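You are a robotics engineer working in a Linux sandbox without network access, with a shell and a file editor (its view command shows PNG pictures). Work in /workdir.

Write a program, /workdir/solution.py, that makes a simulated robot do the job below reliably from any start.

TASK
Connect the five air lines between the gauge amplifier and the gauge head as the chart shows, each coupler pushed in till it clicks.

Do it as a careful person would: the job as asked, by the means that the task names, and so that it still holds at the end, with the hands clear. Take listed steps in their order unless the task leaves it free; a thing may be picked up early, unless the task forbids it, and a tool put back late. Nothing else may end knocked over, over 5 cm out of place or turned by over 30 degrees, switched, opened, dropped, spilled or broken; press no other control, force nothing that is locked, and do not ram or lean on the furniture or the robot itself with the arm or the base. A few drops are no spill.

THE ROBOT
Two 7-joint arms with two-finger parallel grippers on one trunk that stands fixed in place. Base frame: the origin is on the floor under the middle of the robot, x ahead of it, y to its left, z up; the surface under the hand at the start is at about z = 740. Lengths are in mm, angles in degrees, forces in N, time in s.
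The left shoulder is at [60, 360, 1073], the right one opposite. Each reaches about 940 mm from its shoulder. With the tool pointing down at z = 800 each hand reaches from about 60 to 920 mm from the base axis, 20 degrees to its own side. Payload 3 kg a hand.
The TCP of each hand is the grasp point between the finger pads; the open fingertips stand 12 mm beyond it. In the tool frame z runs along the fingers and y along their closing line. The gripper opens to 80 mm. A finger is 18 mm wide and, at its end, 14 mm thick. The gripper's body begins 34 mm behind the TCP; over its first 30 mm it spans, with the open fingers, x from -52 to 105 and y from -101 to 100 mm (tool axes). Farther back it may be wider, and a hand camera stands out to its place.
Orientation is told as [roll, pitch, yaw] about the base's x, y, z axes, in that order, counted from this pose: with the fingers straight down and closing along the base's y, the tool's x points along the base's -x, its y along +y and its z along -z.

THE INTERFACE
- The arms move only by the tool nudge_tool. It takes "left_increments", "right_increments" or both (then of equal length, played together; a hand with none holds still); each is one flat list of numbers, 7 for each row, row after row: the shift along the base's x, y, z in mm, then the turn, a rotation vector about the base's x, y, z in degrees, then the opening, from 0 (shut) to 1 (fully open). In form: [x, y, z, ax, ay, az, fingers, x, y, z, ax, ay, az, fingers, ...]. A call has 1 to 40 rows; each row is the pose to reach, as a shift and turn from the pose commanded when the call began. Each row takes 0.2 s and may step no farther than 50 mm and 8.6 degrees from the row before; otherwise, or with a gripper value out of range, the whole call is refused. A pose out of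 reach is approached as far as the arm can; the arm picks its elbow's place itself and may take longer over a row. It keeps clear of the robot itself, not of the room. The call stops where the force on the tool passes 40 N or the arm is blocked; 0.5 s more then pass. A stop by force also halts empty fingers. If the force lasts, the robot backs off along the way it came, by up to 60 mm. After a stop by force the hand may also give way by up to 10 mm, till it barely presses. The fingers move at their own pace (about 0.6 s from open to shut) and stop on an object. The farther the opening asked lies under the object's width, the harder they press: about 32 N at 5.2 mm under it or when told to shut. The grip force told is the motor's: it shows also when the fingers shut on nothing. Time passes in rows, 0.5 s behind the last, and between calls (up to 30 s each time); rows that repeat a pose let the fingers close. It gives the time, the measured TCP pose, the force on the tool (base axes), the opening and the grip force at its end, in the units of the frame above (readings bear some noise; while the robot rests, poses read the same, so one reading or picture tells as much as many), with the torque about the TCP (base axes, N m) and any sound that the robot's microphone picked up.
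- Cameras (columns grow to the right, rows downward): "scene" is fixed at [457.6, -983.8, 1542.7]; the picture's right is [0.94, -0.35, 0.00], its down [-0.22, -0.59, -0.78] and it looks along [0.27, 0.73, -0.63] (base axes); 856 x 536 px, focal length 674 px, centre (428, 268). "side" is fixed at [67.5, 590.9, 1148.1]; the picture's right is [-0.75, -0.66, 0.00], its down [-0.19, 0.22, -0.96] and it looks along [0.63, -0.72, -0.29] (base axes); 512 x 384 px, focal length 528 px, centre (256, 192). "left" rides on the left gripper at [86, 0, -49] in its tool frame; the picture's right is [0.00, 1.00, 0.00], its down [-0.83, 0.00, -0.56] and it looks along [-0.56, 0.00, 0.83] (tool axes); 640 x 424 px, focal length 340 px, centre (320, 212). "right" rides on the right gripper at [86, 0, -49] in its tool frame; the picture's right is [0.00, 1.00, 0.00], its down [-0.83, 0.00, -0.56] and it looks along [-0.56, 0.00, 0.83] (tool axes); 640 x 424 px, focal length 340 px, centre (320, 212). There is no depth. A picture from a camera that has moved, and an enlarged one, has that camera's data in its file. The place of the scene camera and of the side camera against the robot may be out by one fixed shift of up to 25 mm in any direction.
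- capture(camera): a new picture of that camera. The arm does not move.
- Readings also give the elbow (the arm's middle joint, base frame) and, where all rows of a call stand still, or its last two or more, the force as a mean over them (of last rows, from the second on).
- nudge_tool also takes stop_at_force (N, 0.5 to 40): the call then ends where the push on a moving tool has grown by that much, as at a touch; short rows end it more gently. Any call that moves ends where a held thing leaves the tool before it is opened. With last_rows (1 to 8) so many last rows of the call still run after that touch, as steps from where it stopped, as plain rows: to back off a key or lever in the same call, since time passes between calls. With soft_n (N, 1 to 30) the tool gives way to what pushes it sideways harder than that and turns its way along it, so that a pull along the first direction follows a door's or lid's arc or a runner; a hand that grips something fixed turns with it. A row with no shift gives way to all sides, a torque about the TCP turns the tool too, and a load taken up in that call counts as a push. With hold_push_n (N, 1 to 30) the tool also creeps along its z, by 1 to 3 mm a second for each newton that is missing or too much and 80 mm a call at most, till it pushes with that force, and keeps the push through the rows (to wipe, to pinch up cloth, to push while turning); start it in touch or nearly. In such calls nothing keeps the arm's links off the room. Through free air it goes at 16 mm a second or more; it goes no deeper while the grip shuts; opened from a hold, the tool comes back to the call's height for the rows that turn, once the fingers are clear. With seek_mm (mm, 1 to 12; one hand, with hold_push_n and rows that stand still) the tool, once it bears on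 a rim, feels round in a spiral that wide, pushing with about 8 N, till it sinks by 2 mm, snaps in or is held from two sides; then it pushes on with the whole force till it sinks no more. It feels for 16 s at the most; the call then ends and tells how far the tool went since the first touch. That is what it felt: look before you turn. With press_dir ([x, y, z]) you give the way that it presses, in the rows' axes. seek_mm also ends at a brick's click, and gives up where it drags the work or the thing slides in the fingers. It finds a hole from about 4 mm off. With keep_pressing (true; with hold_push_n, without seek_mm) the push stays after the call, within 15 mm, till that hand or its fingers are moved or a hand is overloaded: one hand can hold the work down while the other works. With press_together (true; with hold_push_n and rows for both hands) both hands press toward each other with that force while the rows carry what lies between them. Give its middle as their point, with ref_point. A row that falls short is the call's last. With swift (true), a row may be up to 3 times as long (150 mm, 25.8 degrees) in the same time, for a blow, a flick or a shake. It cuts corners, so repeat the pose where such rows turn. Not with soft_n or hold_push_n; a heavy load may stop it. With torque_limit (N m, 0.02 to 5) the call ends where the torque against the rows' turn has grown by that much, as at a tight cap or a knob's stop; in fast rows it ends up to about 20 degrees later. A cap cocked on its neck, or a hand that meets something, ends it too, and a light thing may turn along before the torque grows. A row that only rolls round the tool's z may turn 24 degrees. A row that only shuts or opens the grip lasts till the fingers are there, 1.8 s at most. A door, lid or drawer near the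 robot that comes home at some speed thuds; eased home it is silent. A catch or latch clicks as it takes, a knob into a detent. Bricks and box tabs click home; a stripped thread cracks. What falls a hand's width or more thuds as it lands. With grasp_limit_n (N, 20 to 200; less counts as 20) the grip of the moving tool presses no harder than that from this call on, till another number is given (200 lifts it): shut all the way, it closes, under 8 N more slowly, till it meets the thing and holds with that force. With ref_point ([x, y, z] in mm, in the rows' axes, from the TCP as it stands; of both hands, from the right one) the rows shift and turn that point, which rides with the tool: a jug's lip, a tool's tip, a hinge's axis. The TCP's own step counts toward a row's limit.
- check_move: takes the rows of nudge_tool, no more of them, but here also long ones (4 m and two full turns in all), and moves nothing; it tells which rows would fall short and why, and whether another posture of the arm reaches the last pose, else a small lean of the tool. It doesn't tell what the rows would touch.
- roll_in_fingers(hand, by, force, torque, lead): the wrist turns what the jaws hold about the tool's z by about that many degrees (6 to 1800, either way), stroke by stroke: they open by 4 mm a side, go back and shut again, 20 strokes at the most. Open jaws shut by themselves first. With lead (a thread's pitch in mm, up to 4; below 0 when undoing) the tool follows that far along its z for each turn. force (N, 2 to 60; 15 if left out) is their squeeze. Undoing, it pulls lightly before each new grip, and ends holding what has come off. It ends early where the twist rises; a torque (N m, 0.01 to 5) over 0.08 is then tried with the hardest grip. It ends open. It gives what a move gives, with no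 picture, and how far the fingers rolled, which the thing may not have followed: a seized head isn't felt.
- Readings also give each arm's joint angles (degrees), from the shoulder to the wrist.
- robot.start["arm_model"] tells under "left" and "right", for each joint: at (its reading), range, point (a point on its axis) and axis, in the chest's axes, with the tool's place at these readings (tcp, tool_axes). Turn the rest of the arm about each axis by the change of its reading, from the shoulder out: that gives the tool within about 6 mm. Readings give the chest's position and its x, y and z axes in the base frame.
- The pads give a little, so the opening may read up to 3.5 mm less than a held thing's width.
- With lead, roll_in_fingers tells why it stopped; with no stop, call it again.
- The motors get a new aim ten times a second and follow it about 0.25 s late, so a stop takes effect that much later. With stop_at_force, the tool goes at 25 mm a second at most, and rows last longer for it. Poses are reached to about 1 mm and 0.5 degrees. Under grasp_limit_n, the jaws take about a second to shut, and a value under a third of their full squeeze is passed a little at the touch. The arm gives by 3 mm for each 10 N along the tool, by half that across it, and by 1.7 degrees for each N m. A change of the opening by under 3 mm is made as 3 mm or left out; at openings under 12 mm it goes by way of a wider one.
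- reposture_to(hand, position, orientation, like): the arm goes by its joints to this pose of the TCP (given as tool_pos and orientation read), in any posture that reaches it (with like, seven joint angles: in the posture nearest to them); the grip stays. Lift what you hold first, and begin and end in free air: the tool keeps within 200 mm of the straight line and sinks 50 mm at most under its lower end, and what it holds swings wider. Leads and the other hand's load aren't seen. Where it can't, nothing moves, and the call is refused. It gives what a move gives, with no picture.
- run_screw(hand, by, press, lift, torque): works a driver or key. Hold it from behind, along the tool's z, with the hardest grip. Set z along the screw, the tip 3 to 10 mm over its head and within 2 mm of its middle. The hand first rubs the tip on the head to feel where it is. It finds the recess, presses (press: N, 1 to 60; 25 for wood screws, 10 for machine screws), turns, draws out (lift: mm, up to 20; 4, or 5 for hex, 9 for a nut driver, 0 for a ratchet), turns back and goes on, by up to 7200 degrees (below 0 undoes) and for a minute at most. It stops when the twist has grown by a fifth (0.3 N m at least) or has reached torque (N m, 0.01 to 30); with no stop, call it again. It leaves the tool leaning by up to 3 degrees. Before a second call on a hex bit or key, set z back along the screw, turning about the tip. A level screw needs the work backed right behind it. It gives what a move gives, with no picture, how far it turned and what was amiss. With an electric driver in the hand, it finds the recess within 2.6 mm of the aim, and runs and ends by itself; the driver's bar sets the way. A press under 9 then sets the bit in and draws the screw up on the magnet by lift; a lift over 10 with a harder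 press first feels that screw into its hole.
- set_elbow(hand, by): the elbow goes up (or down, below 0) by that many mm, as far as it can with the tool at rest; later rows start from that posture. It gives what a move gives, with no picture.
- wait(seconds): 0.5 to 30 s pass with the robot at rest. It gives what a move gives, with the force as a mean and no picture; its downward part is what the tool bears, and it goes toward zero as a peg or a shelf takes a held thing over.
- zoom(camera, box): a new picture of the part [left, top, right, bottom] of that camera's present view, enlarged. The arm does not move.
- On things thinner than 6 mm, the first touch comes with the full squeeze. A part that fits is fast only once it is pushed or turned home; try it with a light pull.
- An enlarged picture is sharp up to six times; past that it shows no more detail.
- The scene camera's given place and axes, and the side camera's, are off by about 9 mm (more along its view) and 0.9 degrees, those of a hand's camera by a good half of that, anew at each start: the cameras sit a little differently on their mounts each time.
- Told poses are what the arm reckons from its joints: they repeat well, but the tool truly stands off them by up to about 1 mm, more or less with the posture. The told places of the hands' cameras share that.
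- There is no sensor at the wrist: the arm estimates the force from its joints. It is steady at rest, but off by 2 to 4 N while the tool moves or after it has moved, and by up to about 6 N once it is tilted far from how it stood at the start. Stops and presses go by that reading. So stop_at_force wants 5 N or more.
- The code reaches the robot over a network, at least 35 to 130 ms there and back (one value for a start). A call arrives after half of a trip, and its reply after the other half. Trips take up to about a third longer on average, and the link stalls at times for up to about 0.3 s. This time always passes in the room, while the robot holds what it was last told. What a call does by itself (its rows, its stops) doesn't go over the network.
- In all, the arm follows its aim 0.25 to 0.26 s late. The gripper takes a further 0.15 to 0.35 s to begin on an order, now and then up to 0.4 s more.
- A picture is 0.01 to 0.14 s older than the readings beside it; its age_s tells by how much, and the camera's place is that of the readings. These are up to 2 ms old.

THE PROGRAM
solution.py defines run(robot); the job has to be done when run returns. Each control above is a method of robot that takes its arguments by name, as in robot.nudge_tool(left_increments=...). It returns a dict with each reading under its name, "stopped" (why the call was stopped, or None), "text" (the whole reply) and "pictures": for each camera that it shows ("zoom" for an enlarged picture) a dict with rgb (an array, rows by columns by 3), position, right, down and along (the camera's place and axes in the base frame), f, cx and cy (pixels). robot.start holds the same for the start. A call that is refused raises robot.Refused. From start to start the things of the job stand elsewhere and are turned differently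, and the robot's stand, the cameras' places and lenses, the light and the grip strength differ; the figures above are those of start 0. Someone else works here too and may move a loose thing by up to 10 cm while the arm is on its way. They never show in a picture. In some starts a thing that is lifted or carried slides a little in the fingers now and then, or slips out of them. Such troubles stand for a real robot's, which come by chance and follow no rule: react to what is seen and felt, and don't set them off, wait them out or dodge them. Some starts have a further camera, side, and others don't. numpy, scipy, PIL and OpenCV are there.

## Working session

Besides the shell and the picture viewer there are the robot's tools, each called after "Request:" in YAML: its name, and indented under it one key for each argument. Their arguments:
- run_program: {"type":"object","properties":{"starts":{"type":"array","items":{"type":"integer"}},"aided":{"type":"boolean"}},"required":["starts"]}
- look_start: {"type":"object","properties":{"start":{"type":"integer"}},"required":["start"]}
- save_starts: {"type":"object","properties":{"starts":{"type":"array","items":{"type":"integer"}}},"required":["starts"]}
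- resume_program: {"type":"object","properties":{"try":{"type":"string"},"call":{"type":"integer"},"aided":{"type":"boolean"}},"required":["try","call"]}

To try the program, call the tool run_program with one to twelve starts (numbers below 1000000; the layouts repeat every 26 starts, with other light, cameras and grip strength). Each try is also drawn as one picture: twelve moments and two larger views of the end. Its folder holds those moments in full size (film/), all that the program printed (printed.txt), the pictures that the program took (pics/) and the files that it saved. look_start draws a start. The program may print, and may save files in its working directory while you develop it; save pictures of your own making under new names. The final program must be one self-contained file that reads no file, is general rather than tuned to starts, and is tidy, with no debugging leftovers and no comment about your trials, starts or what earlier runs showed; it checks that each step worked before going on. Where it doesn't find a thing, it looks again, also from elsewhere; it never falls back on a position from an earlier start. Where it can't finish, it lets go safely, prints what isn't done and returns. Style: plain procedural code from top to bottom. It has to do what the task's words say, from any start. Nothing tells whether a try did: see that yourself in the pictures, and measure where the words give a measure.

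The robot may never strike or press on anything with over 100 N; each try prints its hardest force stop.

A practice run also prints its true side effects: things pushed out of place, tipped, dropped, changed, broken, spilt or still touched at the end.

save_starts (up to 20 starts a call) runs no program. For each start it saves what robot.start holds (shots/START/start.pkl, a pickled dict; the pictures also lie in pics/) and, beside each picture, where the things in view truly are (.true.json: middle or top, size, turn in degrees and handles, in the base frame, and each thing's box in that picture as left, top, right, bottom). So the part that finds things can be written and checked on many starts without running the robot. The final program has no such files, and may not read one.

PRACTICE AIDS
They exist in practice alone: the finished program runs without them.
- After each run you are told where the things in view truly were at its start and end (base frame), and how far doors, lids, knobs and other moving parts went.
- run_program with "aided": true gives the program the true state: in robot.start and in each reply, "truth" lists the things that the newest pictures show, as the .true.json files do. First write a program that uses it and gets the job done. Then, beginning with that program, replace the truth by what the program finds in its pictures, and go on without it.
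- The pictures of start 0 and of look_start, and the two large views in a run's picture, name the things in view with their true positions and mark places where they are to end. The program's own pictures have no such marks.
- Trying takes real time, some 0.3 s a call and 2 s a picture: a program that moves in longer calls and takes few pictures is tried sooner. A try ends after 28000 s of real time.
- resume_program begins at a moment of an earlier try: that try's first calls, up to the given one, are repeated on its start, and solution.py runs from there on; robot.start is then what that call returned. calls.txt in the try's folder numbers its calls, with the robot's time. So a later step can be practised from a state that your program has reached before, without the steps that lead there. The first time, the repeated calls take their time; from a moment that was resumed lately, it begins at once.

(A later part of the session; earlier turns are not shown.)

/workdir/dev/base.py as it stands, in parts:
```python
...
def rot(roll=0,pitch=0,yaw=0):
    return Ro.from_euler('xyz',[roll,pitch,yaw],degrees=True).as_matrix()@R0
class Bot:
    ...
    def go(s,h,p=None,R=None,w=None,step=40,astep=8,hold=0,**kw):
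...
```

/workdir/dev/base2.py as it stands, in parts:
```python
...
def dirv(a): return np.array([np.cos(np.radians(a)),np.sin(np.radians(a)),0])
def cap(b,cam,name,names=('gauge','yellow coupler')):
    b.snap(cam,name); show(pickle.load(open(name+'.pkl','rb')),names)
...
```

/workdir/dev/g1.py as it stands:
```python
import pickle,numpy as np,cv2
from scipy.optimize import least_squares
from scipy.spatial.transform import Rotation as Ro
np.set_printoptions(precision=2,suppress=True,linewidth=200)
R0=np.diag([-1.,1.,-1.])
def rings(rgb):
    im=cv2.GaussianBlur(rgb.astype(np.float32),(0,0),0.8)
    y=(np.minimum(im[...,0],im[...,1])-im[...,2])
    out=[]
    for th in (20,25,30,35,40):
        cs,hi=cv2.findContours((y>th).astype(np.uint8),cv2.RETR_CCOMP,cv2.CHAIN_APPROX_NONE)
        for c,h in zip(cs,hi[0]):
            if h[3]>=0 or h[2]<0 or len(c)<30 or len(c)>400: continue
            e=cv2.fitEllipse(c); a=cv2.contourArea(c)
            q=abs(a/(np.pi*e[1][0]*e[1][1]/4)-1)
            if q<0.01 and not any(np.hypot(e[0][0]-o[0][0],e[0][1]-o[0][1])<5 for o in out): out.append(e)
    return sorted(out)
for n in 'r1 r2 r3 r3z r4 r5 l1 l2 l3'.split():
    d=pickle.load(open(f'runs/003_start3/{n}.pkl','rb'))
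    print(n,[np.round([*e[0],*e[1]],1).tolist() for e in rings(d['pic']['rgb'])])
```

```bash
cd /workdir; ls; ls dev; cat dev/base.py dev/base2.py dev/rg.py
```

```text
dev
pics
runs
shots
solution.py
start0
base.py
base2.py
e1.py
e2.py
e3.py
e4.py
e5.py
g1.py
g2.py
mont.py
rg.py
tile.py
truth.py
v
import numpy as np, cv2, pickle, time
from scipy.spatial.transform import Rotation as Ro
np.set_printoptions(precision=2,suppress=True,linewidth=200)
R0=np.diag([-1.,1.,-1.])
def rot(roll=0,pitch=0,yaw=0):
    return Ro.from_euler('xyz',[roll,pitch,yaw],degrees=True).as_matrix()@R0
class Bot:
    def __init__(s,robot):
        s.r=robot; s.last=robot.start; s.n=0
        s.cmd={h:s.pose(h) for h in ('left','right')}
        s.open={h:min(1,s.last[h+'_width']/80) for h in ('left','right')}
    def pose(s,h):
        return np.array(s.last[h+'_tool_pos'],float), rot(*s.last[h+'_orientation'])
    def go(s,h,p=None,R=None,w=None,step=40,astep=8,hold=0,**kw):
        p0,Ra=s.cmd[h]
        p=p0 if p is None else np.array(p,float); R=Ra if R is None else R
        if w is not None: s.open[h]=w/80
        rv=Ro.from_matrix(R@Ra.T).as_rotvec(degrees=True)
        n=int(max(1,np.ceil(np.linalg.norm(p-p0)/step),np.ceil(np.linalg.norm(rv)/astep)))
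        rows=[]
        for k in list(range(1,n+1))+[n]*hold:
            rows+=list((p-p0)*k/n)+list(rv*k/n)+[s.open[h]]
        t=time.time()
        s.last=s.r.nudge_tool(**{h+'_increments':[float(v) for v in rows]},**kw)
        s.cmd[h]=(p,R)
        L=s.last
        if L['stopped'] or np.linalg.norm(L[h+'_tool_pos']-p)>2 or VERB: print(h,'t',L['time'],'rt %.1f'%(time.time()-t),'cmd',p,'got',L[h+'_tool_pos'],L[h+'_orientation'],'F',L[h+'_contact_force'],'w',L[h+'_width'],L[h+'_finger_force'],'stop',L['stopped'],list(L.get('pictures',{})))
        return L
    def snap(s,cam,name=None,box=None):
        t=time.time()
        L=s.r.capture(camera=cam) if box is None else s.r.zoom(camera=cam,box=box)
        pic=L['pictures'][cam if box is None else 'zoom']
        s.n+=1
        pickle.dump(dict(pic=pic,read={k:v for k,v in s.last.items() if k!='pictures'},truth=L.get('truth')),open(f'{name or "p%02d"%s.n}.pkl','wb'))
        pass
        return pic
def show(L,names=('gauge','yellow coupler')):
    print('    ',' | '.join(f"{t['name']} {t['centre']} {t['yaw']} {t['tilt']}" for t in L.get('truth',[]) if t['name'].startswith(names)))
def snd(L):
    for l in L['text'].split('\n'):
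        if not l.startswith(('left','right','chest','time','stops so')): print('   >>',l)
def dirv(a): return np.array([np.cos(np.radians(a)),np.sin(np.radians(a)),0])
def cap(b,cam,name,names=('gauge','yellow coupler')):
    b.snap(cam,name); show(pickle.load(open(name+'.pkl','rb')),names)
def sync(b,h):
    b.go(h,hold=1); b.cmd[h]=b.pose(h)
def chk(b,h,p,R):
    p0,Ra=b.cmd[h]
    L=b.r.check_move(**{h+'_increments':[float(v) for v in [*(np.array(p)-p0),*Ro.from_matrix(R@Ra.T).as_rotvec(degrees=True),1]]})
    return L
import numpy as np, cv2
def find_rings(rgb, lo=3, hi=60):
    im=cv2.GaussianBlur(rgb.astype(np.float32),(0,0),0.7)
    tot=im.sum(2)
    y=(im[...,0]+im[...,1]-2*im[...,2])/(tot+90)
    found=[]
    for th in np.arange(0.04,0.44,0.03):
        cs,_=cv2.findContours((y>th).astype(np.uint8),cv2.RETR_LIST,cv2.CHAIN_APPROX_NONE)
        for c in cs:
            if not 5*lo<len(c)<7*hi or cv2.contourArea(c,True)>0: continue
            (u,v),(a,b),ang=cv2.fitEllipse(c)
            if not (lo<a/2 and b/2<hi and a>0.35*b): continue
            t=np.radians(ang); A=np.array([[np.cos(t),np.sin(t)],[-np.sin(t),np.cos(t)]])
            q=(c[:,0]-[u,v])@A.T/[a/2,b/2]
            err=np.std(np.hypot(*q.T))*a/2
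            if err>0.36+0.008*a: continue
            s=np.linspace(0,2*np.pi,16,endpoint=False)
            circ=(np.c_[np.cos(s)*a/2,np.sin(s)*b/2])@A
            at=lambda img,k: cv2.remap(img,(u+k*circ[:,0])[None].astype(np.float32),(v+k*circ[:,1])[None].astype(np.float32),cv2.INTER_LINEAR,borderMode=cv2.BORDER_REPLICATE)[0]
            if np.mean(at(tot,0.1))>0.8*np.median(at(tot,0.72)): continue
            gain=np.median(at(y,0.72))-np.median(at(y,1.45))
            if gain<0.1: continue
            mid=abs(th-(np.median(at(y,0.72))+np.median(at(y,1.45)))/2)
            found.append((mid,u,v,b+1,np.median(at(tot,1.45))/np.median(at(tot,0.72))))
    out=[]
    for f in sorted(found):
        if all(np.hypot(f[1]-o[0],f[2]-o[1])>f[3]/3 for o in out): out.append(f[1:])
    return np.array(out).reshape(-1,4)
```

```bash
cd /workdir; cat dev/g2.py dev/tile.py dev/mont.py dev/truth.py; cat dev/e5.py; ls runs runs/007_start0
```

```text
import sys,io,contextlib
with contextlib.redirect_stdout(io.StringIO()):
    exec(open('dev/g1.py').read())
def face(b,k,pitch,h):
    a=np.radians(b[2]); return np.array([b[0]-np.sin(a)*(2-k)*pitch,b[1]+np.cos(a)*(2-k)*pitch,h])
def proj(pic,e,X):
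    R=np.stack([pic['right'],pic['down'],pic['along']],1); c=pic['position']+R@e[:3]; R=R@Ro.from_rotvec(e[3:6],degrees=True).as_matrix()
    v=(X-c)@R; return np.array([pic['cx']-.5,pic['cy']-.5])+pic['f']*v[...,:2]/v[...,2:]
obs=[]
B=[[721,-88,4],[732,188,6]]
for n in 'r1 r2 r3 r3z r4 r5 l1 l2 l3'.split():
    d=pickle.load(open(f'runs/003_start3/{n}.pkl','rb'))
    for e in rings(d['pic']['rgb']):
        c=[(np.linalg.norm(proj(d['pic'],np.zeros(6),face(B[b],k,40,768))-e[0]),b,k) for b in (0,1) for k in range(5)]
        _,b,k=min(c); obs.append((n,d['pic'],b,k,np.array(e[0]),e)); print(n,b,k,round(_,1),end=' | ')
def res(x):
    r=[proj(p,x[:6] if n[0]=='r' else x[6:12],face(x[12+3*b:15+3*b],k,x[18],x[19]))-u for n,p,b,k,u,e in obs]
    return np.concatenate(r+[x[:12]/np.array([5,5,8,.5,.5,.5]*2)*0.3])
s=least_squares(res,np.r_[np.zeros(12),B[0],B[1],40,768.])
print();print(s.x, np.std(s.fun)); print(s.fun.reshape(-1,2).T)
x=s.x
def back(n,u,x0):
    d=pickle.load(open(f'runs/003_start3/{n}.pkl','rb'));e=x[:6] if n[0]=='r' else x[6:12]
    b=x[12:15] if n[0]=='r' else x[15:18]
    f=lambda t:proj(d['pic'],e,face(b,2-t[0],1,t[1]))-u
    return least_squares(f,[0,770.]).x
print('head top edge',back('r3',[310,362],0),'bottom',back('r3',[310,238],0),'ring',back('r3z',[297.9+41.5,364.5],0),'hole',back('r3z',[297.9+15.5,364.5],0),back('r3z',[297.9+18,364.5],0))
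print('amp top edge',back('l2',[334,374],0),'bottom',back('l2',[334,247],0))
import sys,pickle,numpy as np,cv2
def rd(f):
    if f.endswith('.pkl'):
        d=pickle.load(open(f,'rb')); return d['pic']['rgb'][:,:,::-1].copy()
    return cv2.imread(f)
def tile(ims,cols,out,names=None):
    H=max(i.shape[0] for i in ims); W=max(i.shape[1] for i in ims)
    rows=(len(ims)+cols-1)//cols
    M=np.zeros((rows*H,cols*W,3),np.uint8)
    for k,i in enumerate(ims):
        i=i.copy()
        if names: cv2.putText(i,str(names[k]),(5,18),0,0.55,(0,255,255),2)
        M[k//cols*H:k//cols*H+i.shape[0],k%cols*W:k%cols*W+i.shape[1]]=i
    cv2.imwrite(out,M)
if __name__=='__main__':
    out=sys.argv[1]; cols=int(sys.argv[2]); sc=float(sys.argv[3]); fs=sys.argv[4:]
    tile([cv2.resize(rd(f),None,fx=sc,fy=sc,interpolation=cv2.INTER_AREA if sc<1 else cv2.INTER_CUBIC) for f in fs],cols,out,[f.split('/')[-1][:-4] for f in fs])
import sys,pickle,numpy as np,cv2
def load(s): return pickle.load(open(f'/workdir/shots/{s}/start.pkl','rb'))
if __name__=='__main__':
    cam=sys.argv[1]; out=sys.argv[2]; cols=int(sys.argv[3]); sc=float(sys.argv[4]); ss=[int(a) for a in sys.argv[5:]]
    ims=[]
    for s in ss:
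        d=load(s)['pictures']
        if cam not in d: continue
        im=cv2.resize(d[cam]['rgb'][:,:,::-1].copy(),None,fx=sc,fy=sc,interpolation=cv2.INTER_AREA)
        cv2.putText(im,str(s),(5,25),0,0.8,(0,255,255),2); ims.append(im)
    H=max(i.shape[0] for i in ims); W=max(i.shape[1] for i in ims)
    rows=(len(ims)+cols-1)//cols
    M=np.zeros((rows*H,cols*W,3),np.uint8)
    for k,i in enumerate(ims): M[k//cols*H:k//cols*H+i.shape[0],k%cols*W:k%cols*W+i.shape[1]]=i
    cv2.imwrite(out,M)
import json,glob
def things(s):
    th={}
    for f in glob.glob(f'/workdir/shots/{s}/pics/*.true.json'):
        for t in json.load(open(f))['things']:
            th[(t['name'],tuple(t['centre']))]=t
    return list(th.values())
def ray(pic,u,v): return pic['along']+pic['right']*(u+.5-pic['cx'])/pic['f']+pic['down']*(v+.5-pic['cy'])/pic['f']
def onz(pic,u,v,z):
    d=ray(pic,u,v); return pic['position']+d*(z-pic['position'][2])/d[2]
def viewpose(T,R,dist,below=-4):
    a=np.radians(34+below); d=R@np.array([-np.sin(a),0,np.cos(a)])
    return T-dist*d-R@np.array([86,0,-49.])
def run(robot):
    b=Bot(robot)
    b.go('left',[560,170,1000],rot(0,-12,0),step=48); b.go('right',[560,-200,1000],rot(0,-12,0),step=48)
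    pts={'left':[],'right':[]}
    for h in pts:
        p=b.snap(h,h[0]+'A'); 
        for u,v,d,k in find_rings(p['rgb']): pts['right' if k<0.8 else 'left'].append(onz(p,u,v,768))
    b.go('left',[560,270,1060],rot(0,12,0),step=48); b.snap('left','lL')
    b.go('right',[560,-300,1060],rot(0,12,0),step=48); b.snap('right','rL')
    b.go('right',[600,-330,1020],rot(0,-28,-22),step=48); b.snap('right','rC')
    for h,o,s in (('left','right',1),('right','left',-1)):
        b.go(o,[500,-400*s,1050],rot(),step=48)
        P=np.array(pts[h]); F=(P[np.argmax(P[:,1])]+P[np.argmin(P[:,1])])/2
        for k,(R,d) in enumerate(((rot(0,-22,0),190),(rot(0,-8,40),210),(rot(0,-8,-40),210),(rot(0,0,0),210))):
            p=viewpose(F,R,d); b.go(h,p,R,step=48); b.snap(h,h[0]+'V%d'%k)
        b.go(h,[560,300*s,950],rot(),w=20,step=48); b.snap(h,h[0]+'F')
        b.go(h,[500,400*s,1050],rot(),w=80,step=48)
runs:
003_start3
004_start3
005_start3
006_start15
006_start19
006_start7
007_start0
007_start1
007_start13
007_start15
007_start17
007_start18
007_start2
007_start21
007_start4
007_start5
007_start7
007_start9

runs/007_start0:
calls.txt
film
film.png
lA.pkl
lF.pkl
lL.pkl
lV0.pkl
lV1.pkl
lV2.pkl
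lV3.pkl
pics
printed.txt
rA.pkl
rC.pkl
rF.pkl
rL.pkl
rV0.pkl
rV1.pkl
rV2.pkl
rV3.pkl
solution.py
```

View /workdir/start0/pics/000_scene.png

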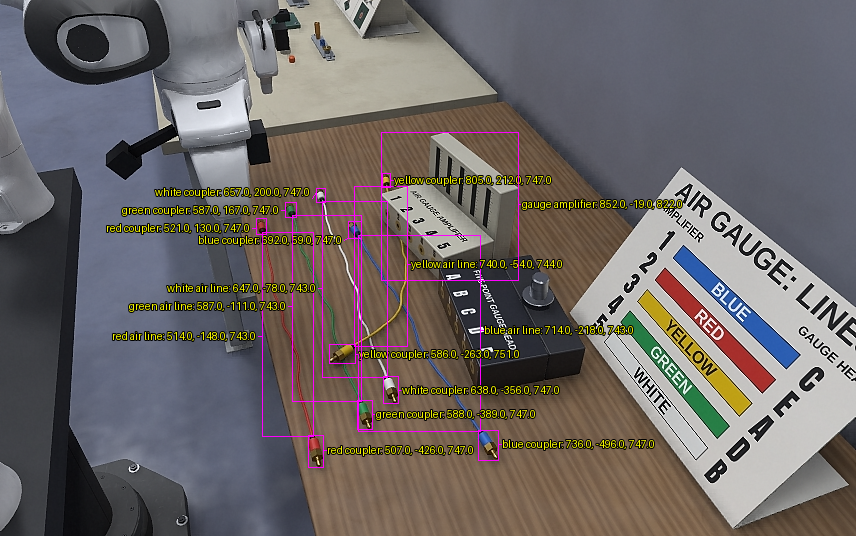

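```bash
cd /workdir; d=runs/007_start0; python3 dev/tile.py dev/v/a.png 3 0.8 $d/lA.pkl $d/rA.pkl $d/rC.pkl $d/lL.pkl $d/rL.pkl $d/lF.pkl $d/lV0.pkl $d/lV1.pkl $d/lV2.pkl $d/rV0.pkl $d/rV1.pkl $d/rV3.pkl; d=runs/004_start3; python3 dev/tile.py dev/v/b.png 3 0.8 $d/l[1-9].pkl; cat runs/004_start3/solution.py | tail -45; cat runs/004_start3/printed.txt | cut -c1-260 | head -70
```

```text
            rows+=list((p-p0)*k/n)+list(rv*k/n)+[s.open[h]]
        t=time.time()
        s.last=s.r.nudge_tool(**{h+'_increments':[float(v) for v in rows]},**kw)
        s.cmd[h]=(p,R)
        L=s.last
        print(h,'t',L['time'],'rt %.1f'%(time.time()-t),'cmd',p,'got',L[h+'_tool_pos'],L[h+'_orientation'],'F',L[h+'_contact_force'],'w',L[h+'_width'],L[h+'_finger_force'],'stop',L['stopped'],list(L.get('pictures',{})))
        return L
    def snap(s,cam,name=None,box=None):
        t=time.time()
        L=s.r.capture(camera=cam) if box is None else s.r.zoom(camera=cam,box=box)
        pic=L['pictures'][cam if box is None else 'zoom']
        s.n+=1
        pickle.dump(dict(pic=pic,read={k:v for k,v in s.last.items() if k!='pictures'},truth=L.get('truth')),open(f'{name or "p%02d"%s.n}.pkl','wb'))
        print('snap',cam,name,pic['rgb'].shape,pic['f'],'rt %.1f'%(time.time()-t))
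        return pic
def show(L):
    for t in L.get('truth',[]):
        if t['name'].startswith('gauge') or t['name']=='yellow coupler': print('    ',t['name'],t['centre'],t['yaw'],t['tilt'])
def snd(L):
    for l in L['text'].split('\n'):
        if not l.startswith(('left','right','chest','time')): print('   >>',l)
def dirv(a): return np.array([np.cos(np.radians(a)),np.sin(np.radians(a)),0])
def cap(b,cam,name):
    b.snap(cam,name); show(pickle.load(open(name+'.pkl','rb')))
def run(robot):
    b=Bot(robot)
    for h,c,a,port,pa in (('left',[695,389,753.5],89,[732.4,187.3,768],6.2),('right',[686,-167,753.5],-91,[715.5,-2.2,768],4.1)):
        g=np.array(c)-8*dirv(a)
        b.go(h,g+[0,0,60],rot(0,0,a),w=32); cap(b,h,h[0]+'1')
        b.go(h,g,step=15); cap(b,h,h[0]+'2')
        snd(b.go(h,g,w=0,hold=4)); cap(b,h,h[0]+'3')
        b.go(h,g+[0,0,80],step=20); cap(b,h,h[0]+'4')
        P=np.array(port)+[0,0,6]
        b.go(h,P-dirv(pa)*70+[0,0,60],rot(0,0,pa),step=20,astep=6); cap(b,h,h[0]+'5'); cap(b,'scene',h[0]+'5s')
        b.go(h,P-dirv(pa)*45,step=20); cap(b,h,h[0]+'6')
        for d in (36,34,32,30,28,26,24,22,21,20,19,18,17,16):
            L=b.go(h,P-dirv(pa)*d,hold=2); snd(L)
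            if abs(L[h+'_contact_force'][0])>28 or L['stopped']: break
        cap(b,h,h[0]+'7'); cap(b,'side',h[0]+'7s')
        b.go(h,P-dirv(pa)*20,hold=2)
        snd(b.go(h,P-dirv(pa)*22,hold=2))
        b.go(h,P-dirv(pa)*20,hold=2)
        b.go(h,w=28,hold=4); cap(b,h,h[0]+'8')
        b.go(h,P-dirv(pa)*20+[0,0,70],step=20); cap(b,h,h[0]+'9')
        b.go(h,[560,330 if h=='left' else -330,1000],rot(),w=80); cap(b,'scene',h[0]+'9s')
left t 3.0 rt 1.3 cmd [694.86 381.   813.5 ] got [694.8, 381.0, 813.8] [0.0, -0.1, 89.2] F [-0.4, -0.3, 0.6] w 32.1 0.1 stop None []
snap left l1 (424, 640, 3) 340.0 rt 0.5
     yellow coupler [695.0, 389.0, 747.0] 179.0 90
     yellow coupler [686.0, -167.0, 747.0] 179.0 90
     gauge amplifier [807.0, 196.0, 820.0] -84.0 0
left t 4.4 rt 0.6 cmd [694.86 381.   753.5 ] got [695.1, 380.8, 753.4] [-0.1, -0.1, 89.0] F [0.8, 0.4, 1.2] w 32.1 0.1 stop None []
snap left l2 (424, 640, 3) 340.0 rt 0.4
     yellow coupler [695.0, 389.0, 747.0] 179.0 90
     yellow coupler [686.0, -167.0, 747.0] 179.0 90
     gauge amplifier [807.0, 196.0, 820.0] -84.0 0
left t 6.5 rt 1.4 cmd [694.86 381.   753.5 ] got [694.9, 380.7, 753.2] [-0.1, -0.1, 89.0] F [0.7, 0.5, 1.2] w 13.8 41.3 stop None []
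snap left l3 (424, 640, 3) 340.0 rt 0.5
     yellow coupler [696.0, 389.0, 748.0] 179.0 90
     yellow coupler [686.0, -167.0, 747.0] 179.0 90
     gauge amplifier [807.0, 196.0, 820.0] -84.0 0
left t 7.9 rt 2.0 cmd [694.86 381.   833.5 ] got [694.6, 380.7, 833.2] [0.0, -0.1, 89.0] F [0.2, 0.3, -0.7] w 13.8 40.9 stop None []
snap left l4 (424, 640, 3) 340.0 rt 0.6
     yellow coupler [695.0, 389.0, 828.0] 179.0 90
     yellow coupler [687.0, -154.0, 747.0] 180.0 90
     gauge amplifier [807.0, 196.0, 820.0] -84.0 0
left t 11.3 rt 6.1 cmd [662.81 179.74 834.  ] got [662.4, 179.5, 833.4] [0.1, 0.2, 6.3] F [0.0, -0.4, 1.2] w 13.8 41.1 stop None []
snap left l5 (424, 640, 3) 340.0 rt 0.6
     yellow coupler [671.0, 181.0, 828.0] 97.0 90
     yellow coupler [677.0, -223.0, 748.0] 169.0 90
     gauge amplifier [807.0, 196.0, 820.0] -84.0 0
snap scene l5s (536, 856, 3) 736.3 rt 0.8
     yellow coupler [671.0, 181.0, 828.0] 97.0 89
     yellow coupler [677.0, -223.0, 748.0] 169.0 90
     gauge amplifier [807.0, 196.0, 820.0] -84.0 0
left t 12.8 rt 3.4 cmd [687.66 182.44 774.  ] got [688.4, 181.7, 774.6] [0.0, 0.1, 6.3] F [0.1, -0.2, 0.7] w 13.8 40.8 stop None []
snap left l6 (424, 640, 3) 340.0 rt 0.5
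     yellow coupler [697.0, 183.0, 769.0] 97.0 90
     yellow coupler [675.0, -236.0, 748.0] 161.0 90
     gauge amplifier [807.0, 196.0, 820.0] -84.0 0
left t 14.0 rt 2.6 cmd [696.61 183.41 774.  ] got [696.4, 183.2, 773.4] [0.0, 0.2, 6.4] F [-1.0, -1.2, -0.3] w 13.8 41.5 stop None []
left t 15.1 rt 1.5 cmd [698.6  183.63 774.  ] got [698.5, 183.3, 773.5] [0.0, 0.2, 6.4] F [-0.9, -1.1, -0.6] w 13.8 41.5 stop None []
left t 16.3 rt 1.8 cmd [700.59 183.84 774.  ] got [700.9, 184.2, 774.0] [0.0, 0.1, 6.4] F [-1.0, 0.1, 0.6] w 13.8 41.1 stop None []
left t 17.4 rt 1.5 cmd [702.58 184.06 774.  ] got [701.7, 184.3, 773.8] [0.1, 0.2, 6.5] F [-3.6, 1.0, 1.2] w 13.8 41.8 stop None []
left t 18.6 rt 1.6 cmd [704.56 184.28 774.  ] got [702.6, 184.3, 773.9] [0.1, 0.3, 6.5] F [-6.8, 0.6, 2.2] w 13.8 41.4 stop None []
left t 19.7 rt 1.6 cmd [706.55 184.49 774.  ] got [705.3, 184.6, 774.0] [0.1, 0.3, 6.5] F [-6.5, 0.9, 2.4] w 13.8 40.8 stop None []
left t 20.9 rt 1.5 cmd [708.54 184.71 774.  ] got [705.8, 184.6, 774.1] [0.1, 0.3, 6.5] F [-9.6, 1.6, 3.3] w 13.8 41.0 stop None []
left t 22.0 rt 1.6 cmd [710.53 184.92 774.  ] got [706.7, 184.6, 774.0] [0.2, 0.4, 6.5] F [-13.7, 1.6, 4.5] w 13.8 41.3 stop None []
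left t 23.2 rt 1.5 cmd [711.52 185.03 774.  ] got [707.2, 185.0, 774.0] [0.1, 0.3, 6.3] F [-14.7, 2.0, 4.4] w 13.8 41.0 stop None []
left t 24.3 rt 1.7 cmd [712.52 185.14 774.  ] got [707.4, 185.0, 774.0] [0.1, 0.3, 6.4] F [-17.6, 2.6, 5.5] w 13.8 41.1 stop None []
left t 25.5 rt 2.2 cmd [713.51 185.25 774.  ] got [709.0, 185.1, 773.8] [0.1, 0.3, 6.3] F [-16.3, 2.2, 5.2] w 13.8 40.7 stop None []
left t 26.6 rt 1.7 cmd [714.51 185.36 774.  ] got [709.9, 185.1, 773.9] [0.1, 0.3, 6.4] F [-16.1, 2.5, 5.4] w 13.8 41.4 stop None []
left t 27.8 rt 2.3 cmd [715.5  185.46 774.  ] got [710.8, 185.3, 773.7] [0.1, 0.3, 6.4] F [-16.0, 2.6, 5.6] w 13.8 40.4 stop None []
   >> heard: snap
left t 28.9 rt 1.8 cmd [716.49 185.57 774.  ] got [711.4, 185.3, 773.9] [0.1, 0.3, 6.4] F [-16.9, 2.6, 5.9] w 13.8 41.1 stop None []
snap left l7 (424, 640, 3) 340.0 rt 0.6
     yellow coupler [720.0, 187.0, 768.0] 97.0 90
     yellow coupler [675.0, -236.0, 748.0] 161.0 90
     gauge amplifier [807.0, 196.0, 820.0] -84.0 0
snap side l7s (384, 512, 3) 472.8 rt 0.4
     yellow coupler [720.0, 187.0, 768.0] 97.0 90
     yellow coupler [675.0, -236.0, 748.0] 161.0 90
     gauge amplifier [807.0, 196.0, 820.0] -84.0 0
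left t 30.2 rt 1.1 cmd [712.52 185.14 774.  ] got [711.4, 185.4, 773.8] [0.0, 0.1, 6.3] F [-2.9, 0.8, 1.1] w 13.8 41.4 stop None []
left t 31.3 rt 2.3 cmd [710.53 184.92 774.  ] got [711.4, 185.4, 773.7] [0.0, 0.0, 6.3] F [0.7, 1.2, 0.4] w 13.8 40.9 stop None []
left t 32.5 rt 1.2 cmd [712.52 185.14 774.  ] got [711.4, 185.4, 773.8] [0.0, 0.1, 6.2] F [-3.5, 1.1, 1.7] w 13.8 41.4 stop None []
left t 34.4 rt 1.3 cmd [712.52 185.14 774.  ] got [712.8, 184.6, 773.7] [0.0, 0.1, 6.2] F [-0.6, -0.6, 0.8] w 27.7 0.1 stop None []
snap left l8 (424, 640, 3) 340.0 rt 0.5
     yellow coupler [720.0, 187.0, 768.0] 97.0 90
     yellow coupler [675.0, -236.0, 748.0] 161.0 90
     gauge amplifier [807.0, 196.0, 820.0] -84.0 0
left t 35.8 rt 0.6 cmd [712.52 185.14 844.  ] got [712.6, 185.4, 843.6] [0.0, 0.1, 6.3] F [0.4, -0.6, -0.5] w 27.7 0.0 stop None []
snap left l9 (424, 640, 3) 340.0 rt 0.4
     yellow coupler [720.0, 187.0, 768.0] 97.0 90
     yellow coupler [675.0, -236.0, 748.0] 161.0 90
     gauge amplifier [807.0, 196.0, 820.0] -84.0 0
```

View /workdir/dev/v/a.png

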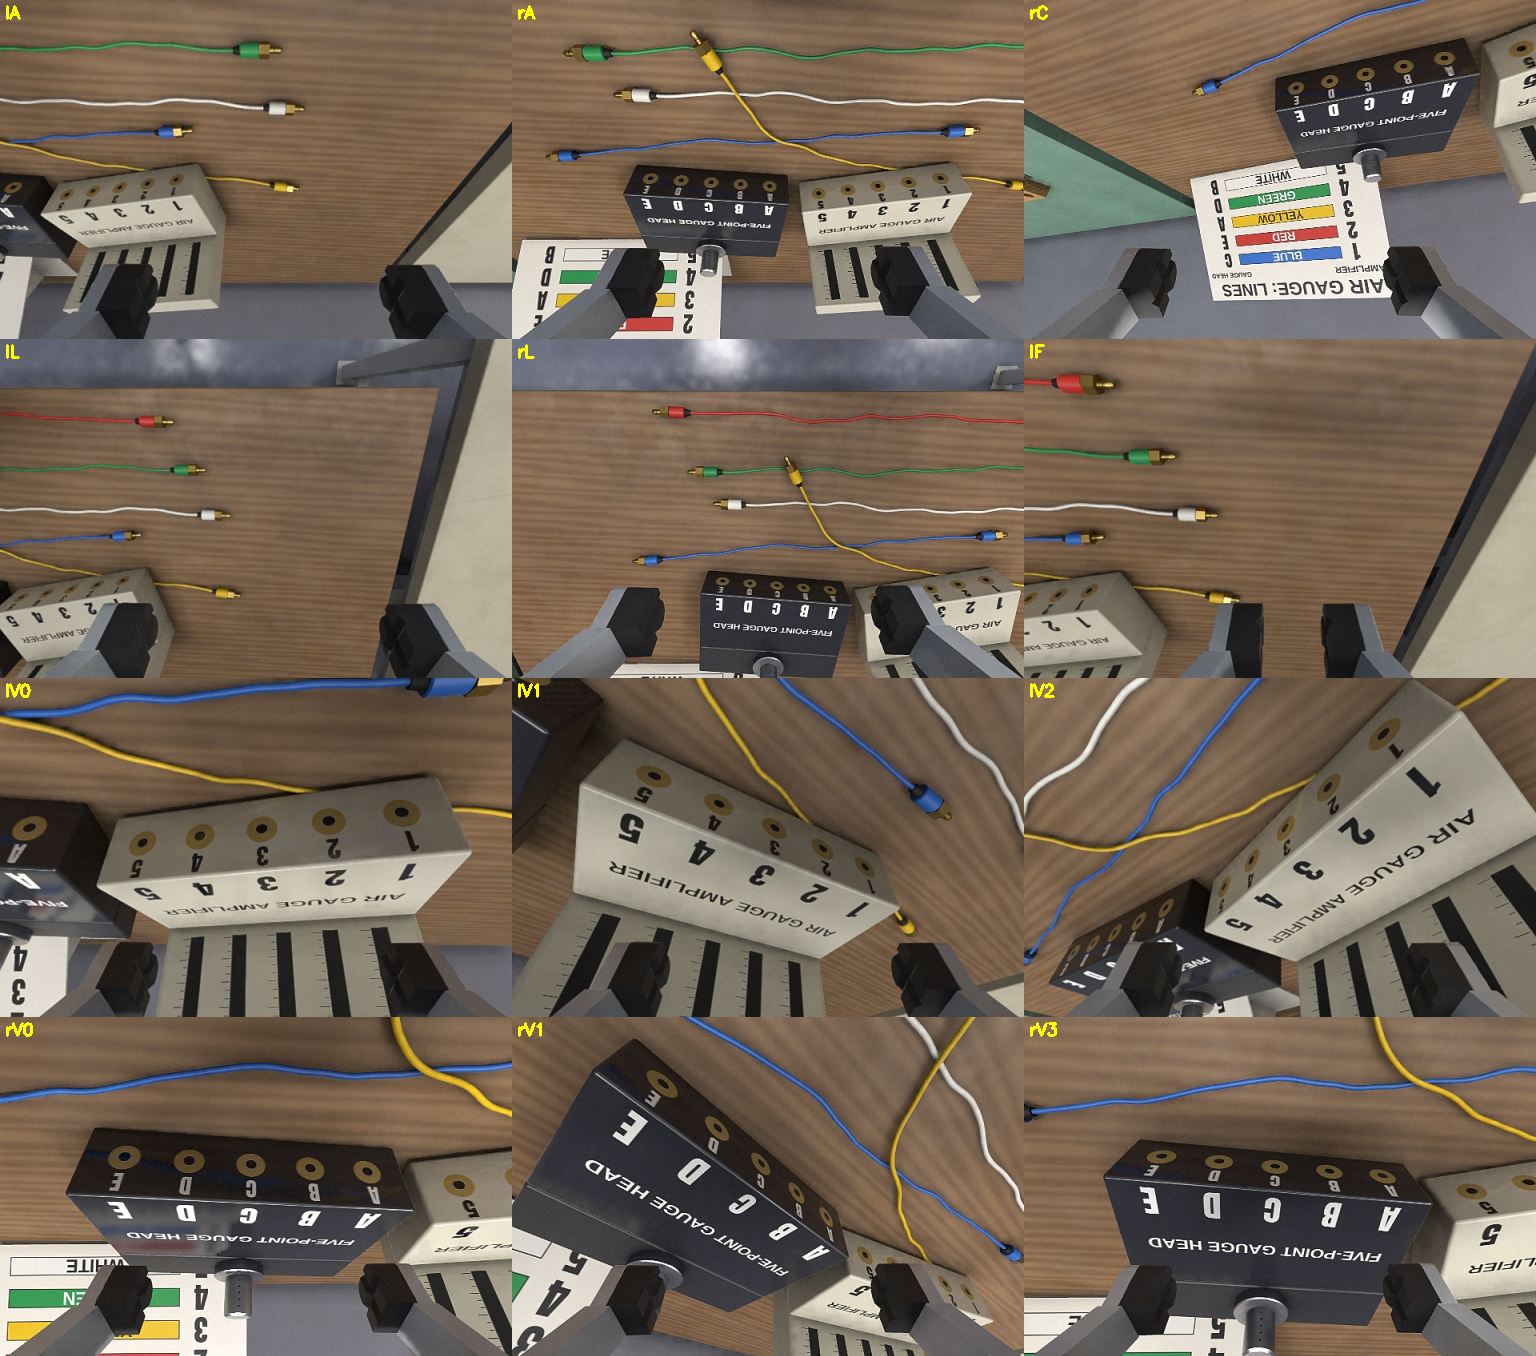

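View /workdir/dev/v/b.png

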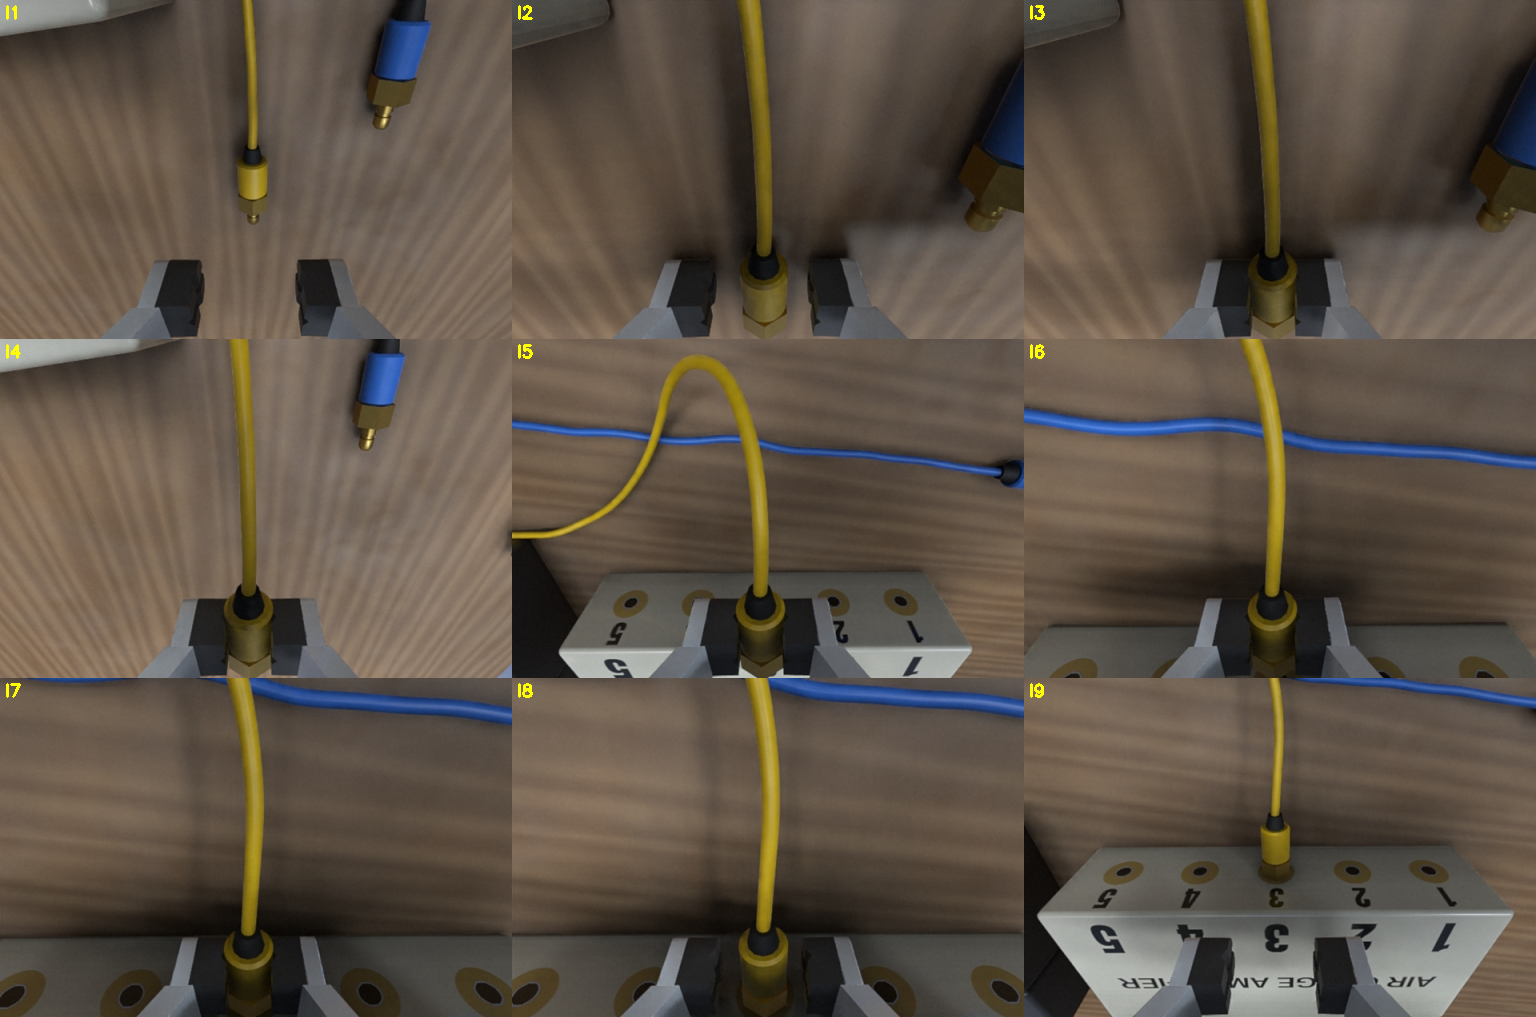

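```bash
cd /workdir; head -20 runs/004_start3/calls.txt | cut -c1-150
cat > dev/e6.py <<'E'
def run(robot):
    b=Bot(robot); h='left'; b.open[h]=0
    P=np.array([732.4,187.3,774]); pa=6.2; n=dirv(pa); t=dirv(pa+90); Z=np.array([0,0,1.])
    def trial(dy,dz,yaw=0,pitch=0):
        R=rot(0,pitch,pa+yaw); tip=R@np.array([-33,0,6.])
        T=P-6*Z+dy*t+dz*Z
        b.go(h,T-tip-8*n,R,step=10)
        out=[]
        for d in (0,2,4,6):
            L=b.go(h,T-tip+d*n,hold=2)
            q=np.array(L[h+'_tool_pos'])+rot(*L[h+'_orientation'])@np.array([-33,0,6.])-P+6*Z; F=np.array(L[h+'_contact_force'])
            out.append('%d: q %.1f %.1f %.1f F %.0f %.0f %.0f%s'%(d,q@n,q@t,q[2],F@n,F@t,F[2],' SNAP' if 'heard' in L['text'] else ''))
        print((dy,dz,yaw,pitch),' | '.join(out))
        b.go(h,T-tip-8*n,step=10)
    for a in ((0,0),(1.5,0),(-1.5,0),(2.5,0),(-2.5,0),(3.5,0),(-3.5,0),(0,1.5),(0,-1.5),(0,2.5),(0,-2.5),(0,3.5),(0,-3.5),(5,0),(0,0,6),(0,0,0,-6),(0,0,12),(0,0,0,-12)):
        trial(*a)
    cap(b,h,'end')
E
(echo VERB=0; cat dev/base.py dev/base2.py dev/rg.py dev/e6.py) | sed 's/>2 or VERB/>20 or VERB/' > solution.py
```

```text
1 3.0 s nudge_tool
2 3.0 s capture
3 4.4 s nudge_tool
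4 4.4 s capture
5 6.5 s nudge_tool
6 6.5 s capture
7 7.9 s nudge_tool
8 7.9 s capture
9 11.3 s nudge_tool
10 11.3 s capture
11 11.4 s capture
12 12.8 s nudge_tool
13 12.8 s capture
14 14.0 s nudge_tool
15 15.1 s nudge_tool
16 16.3 s nudge_tool
17 17.4 s nudge_tool
18 18.6 s nudge_tool
19 19.7 s nudge_tool
20 20.9 s nudge_tool
```

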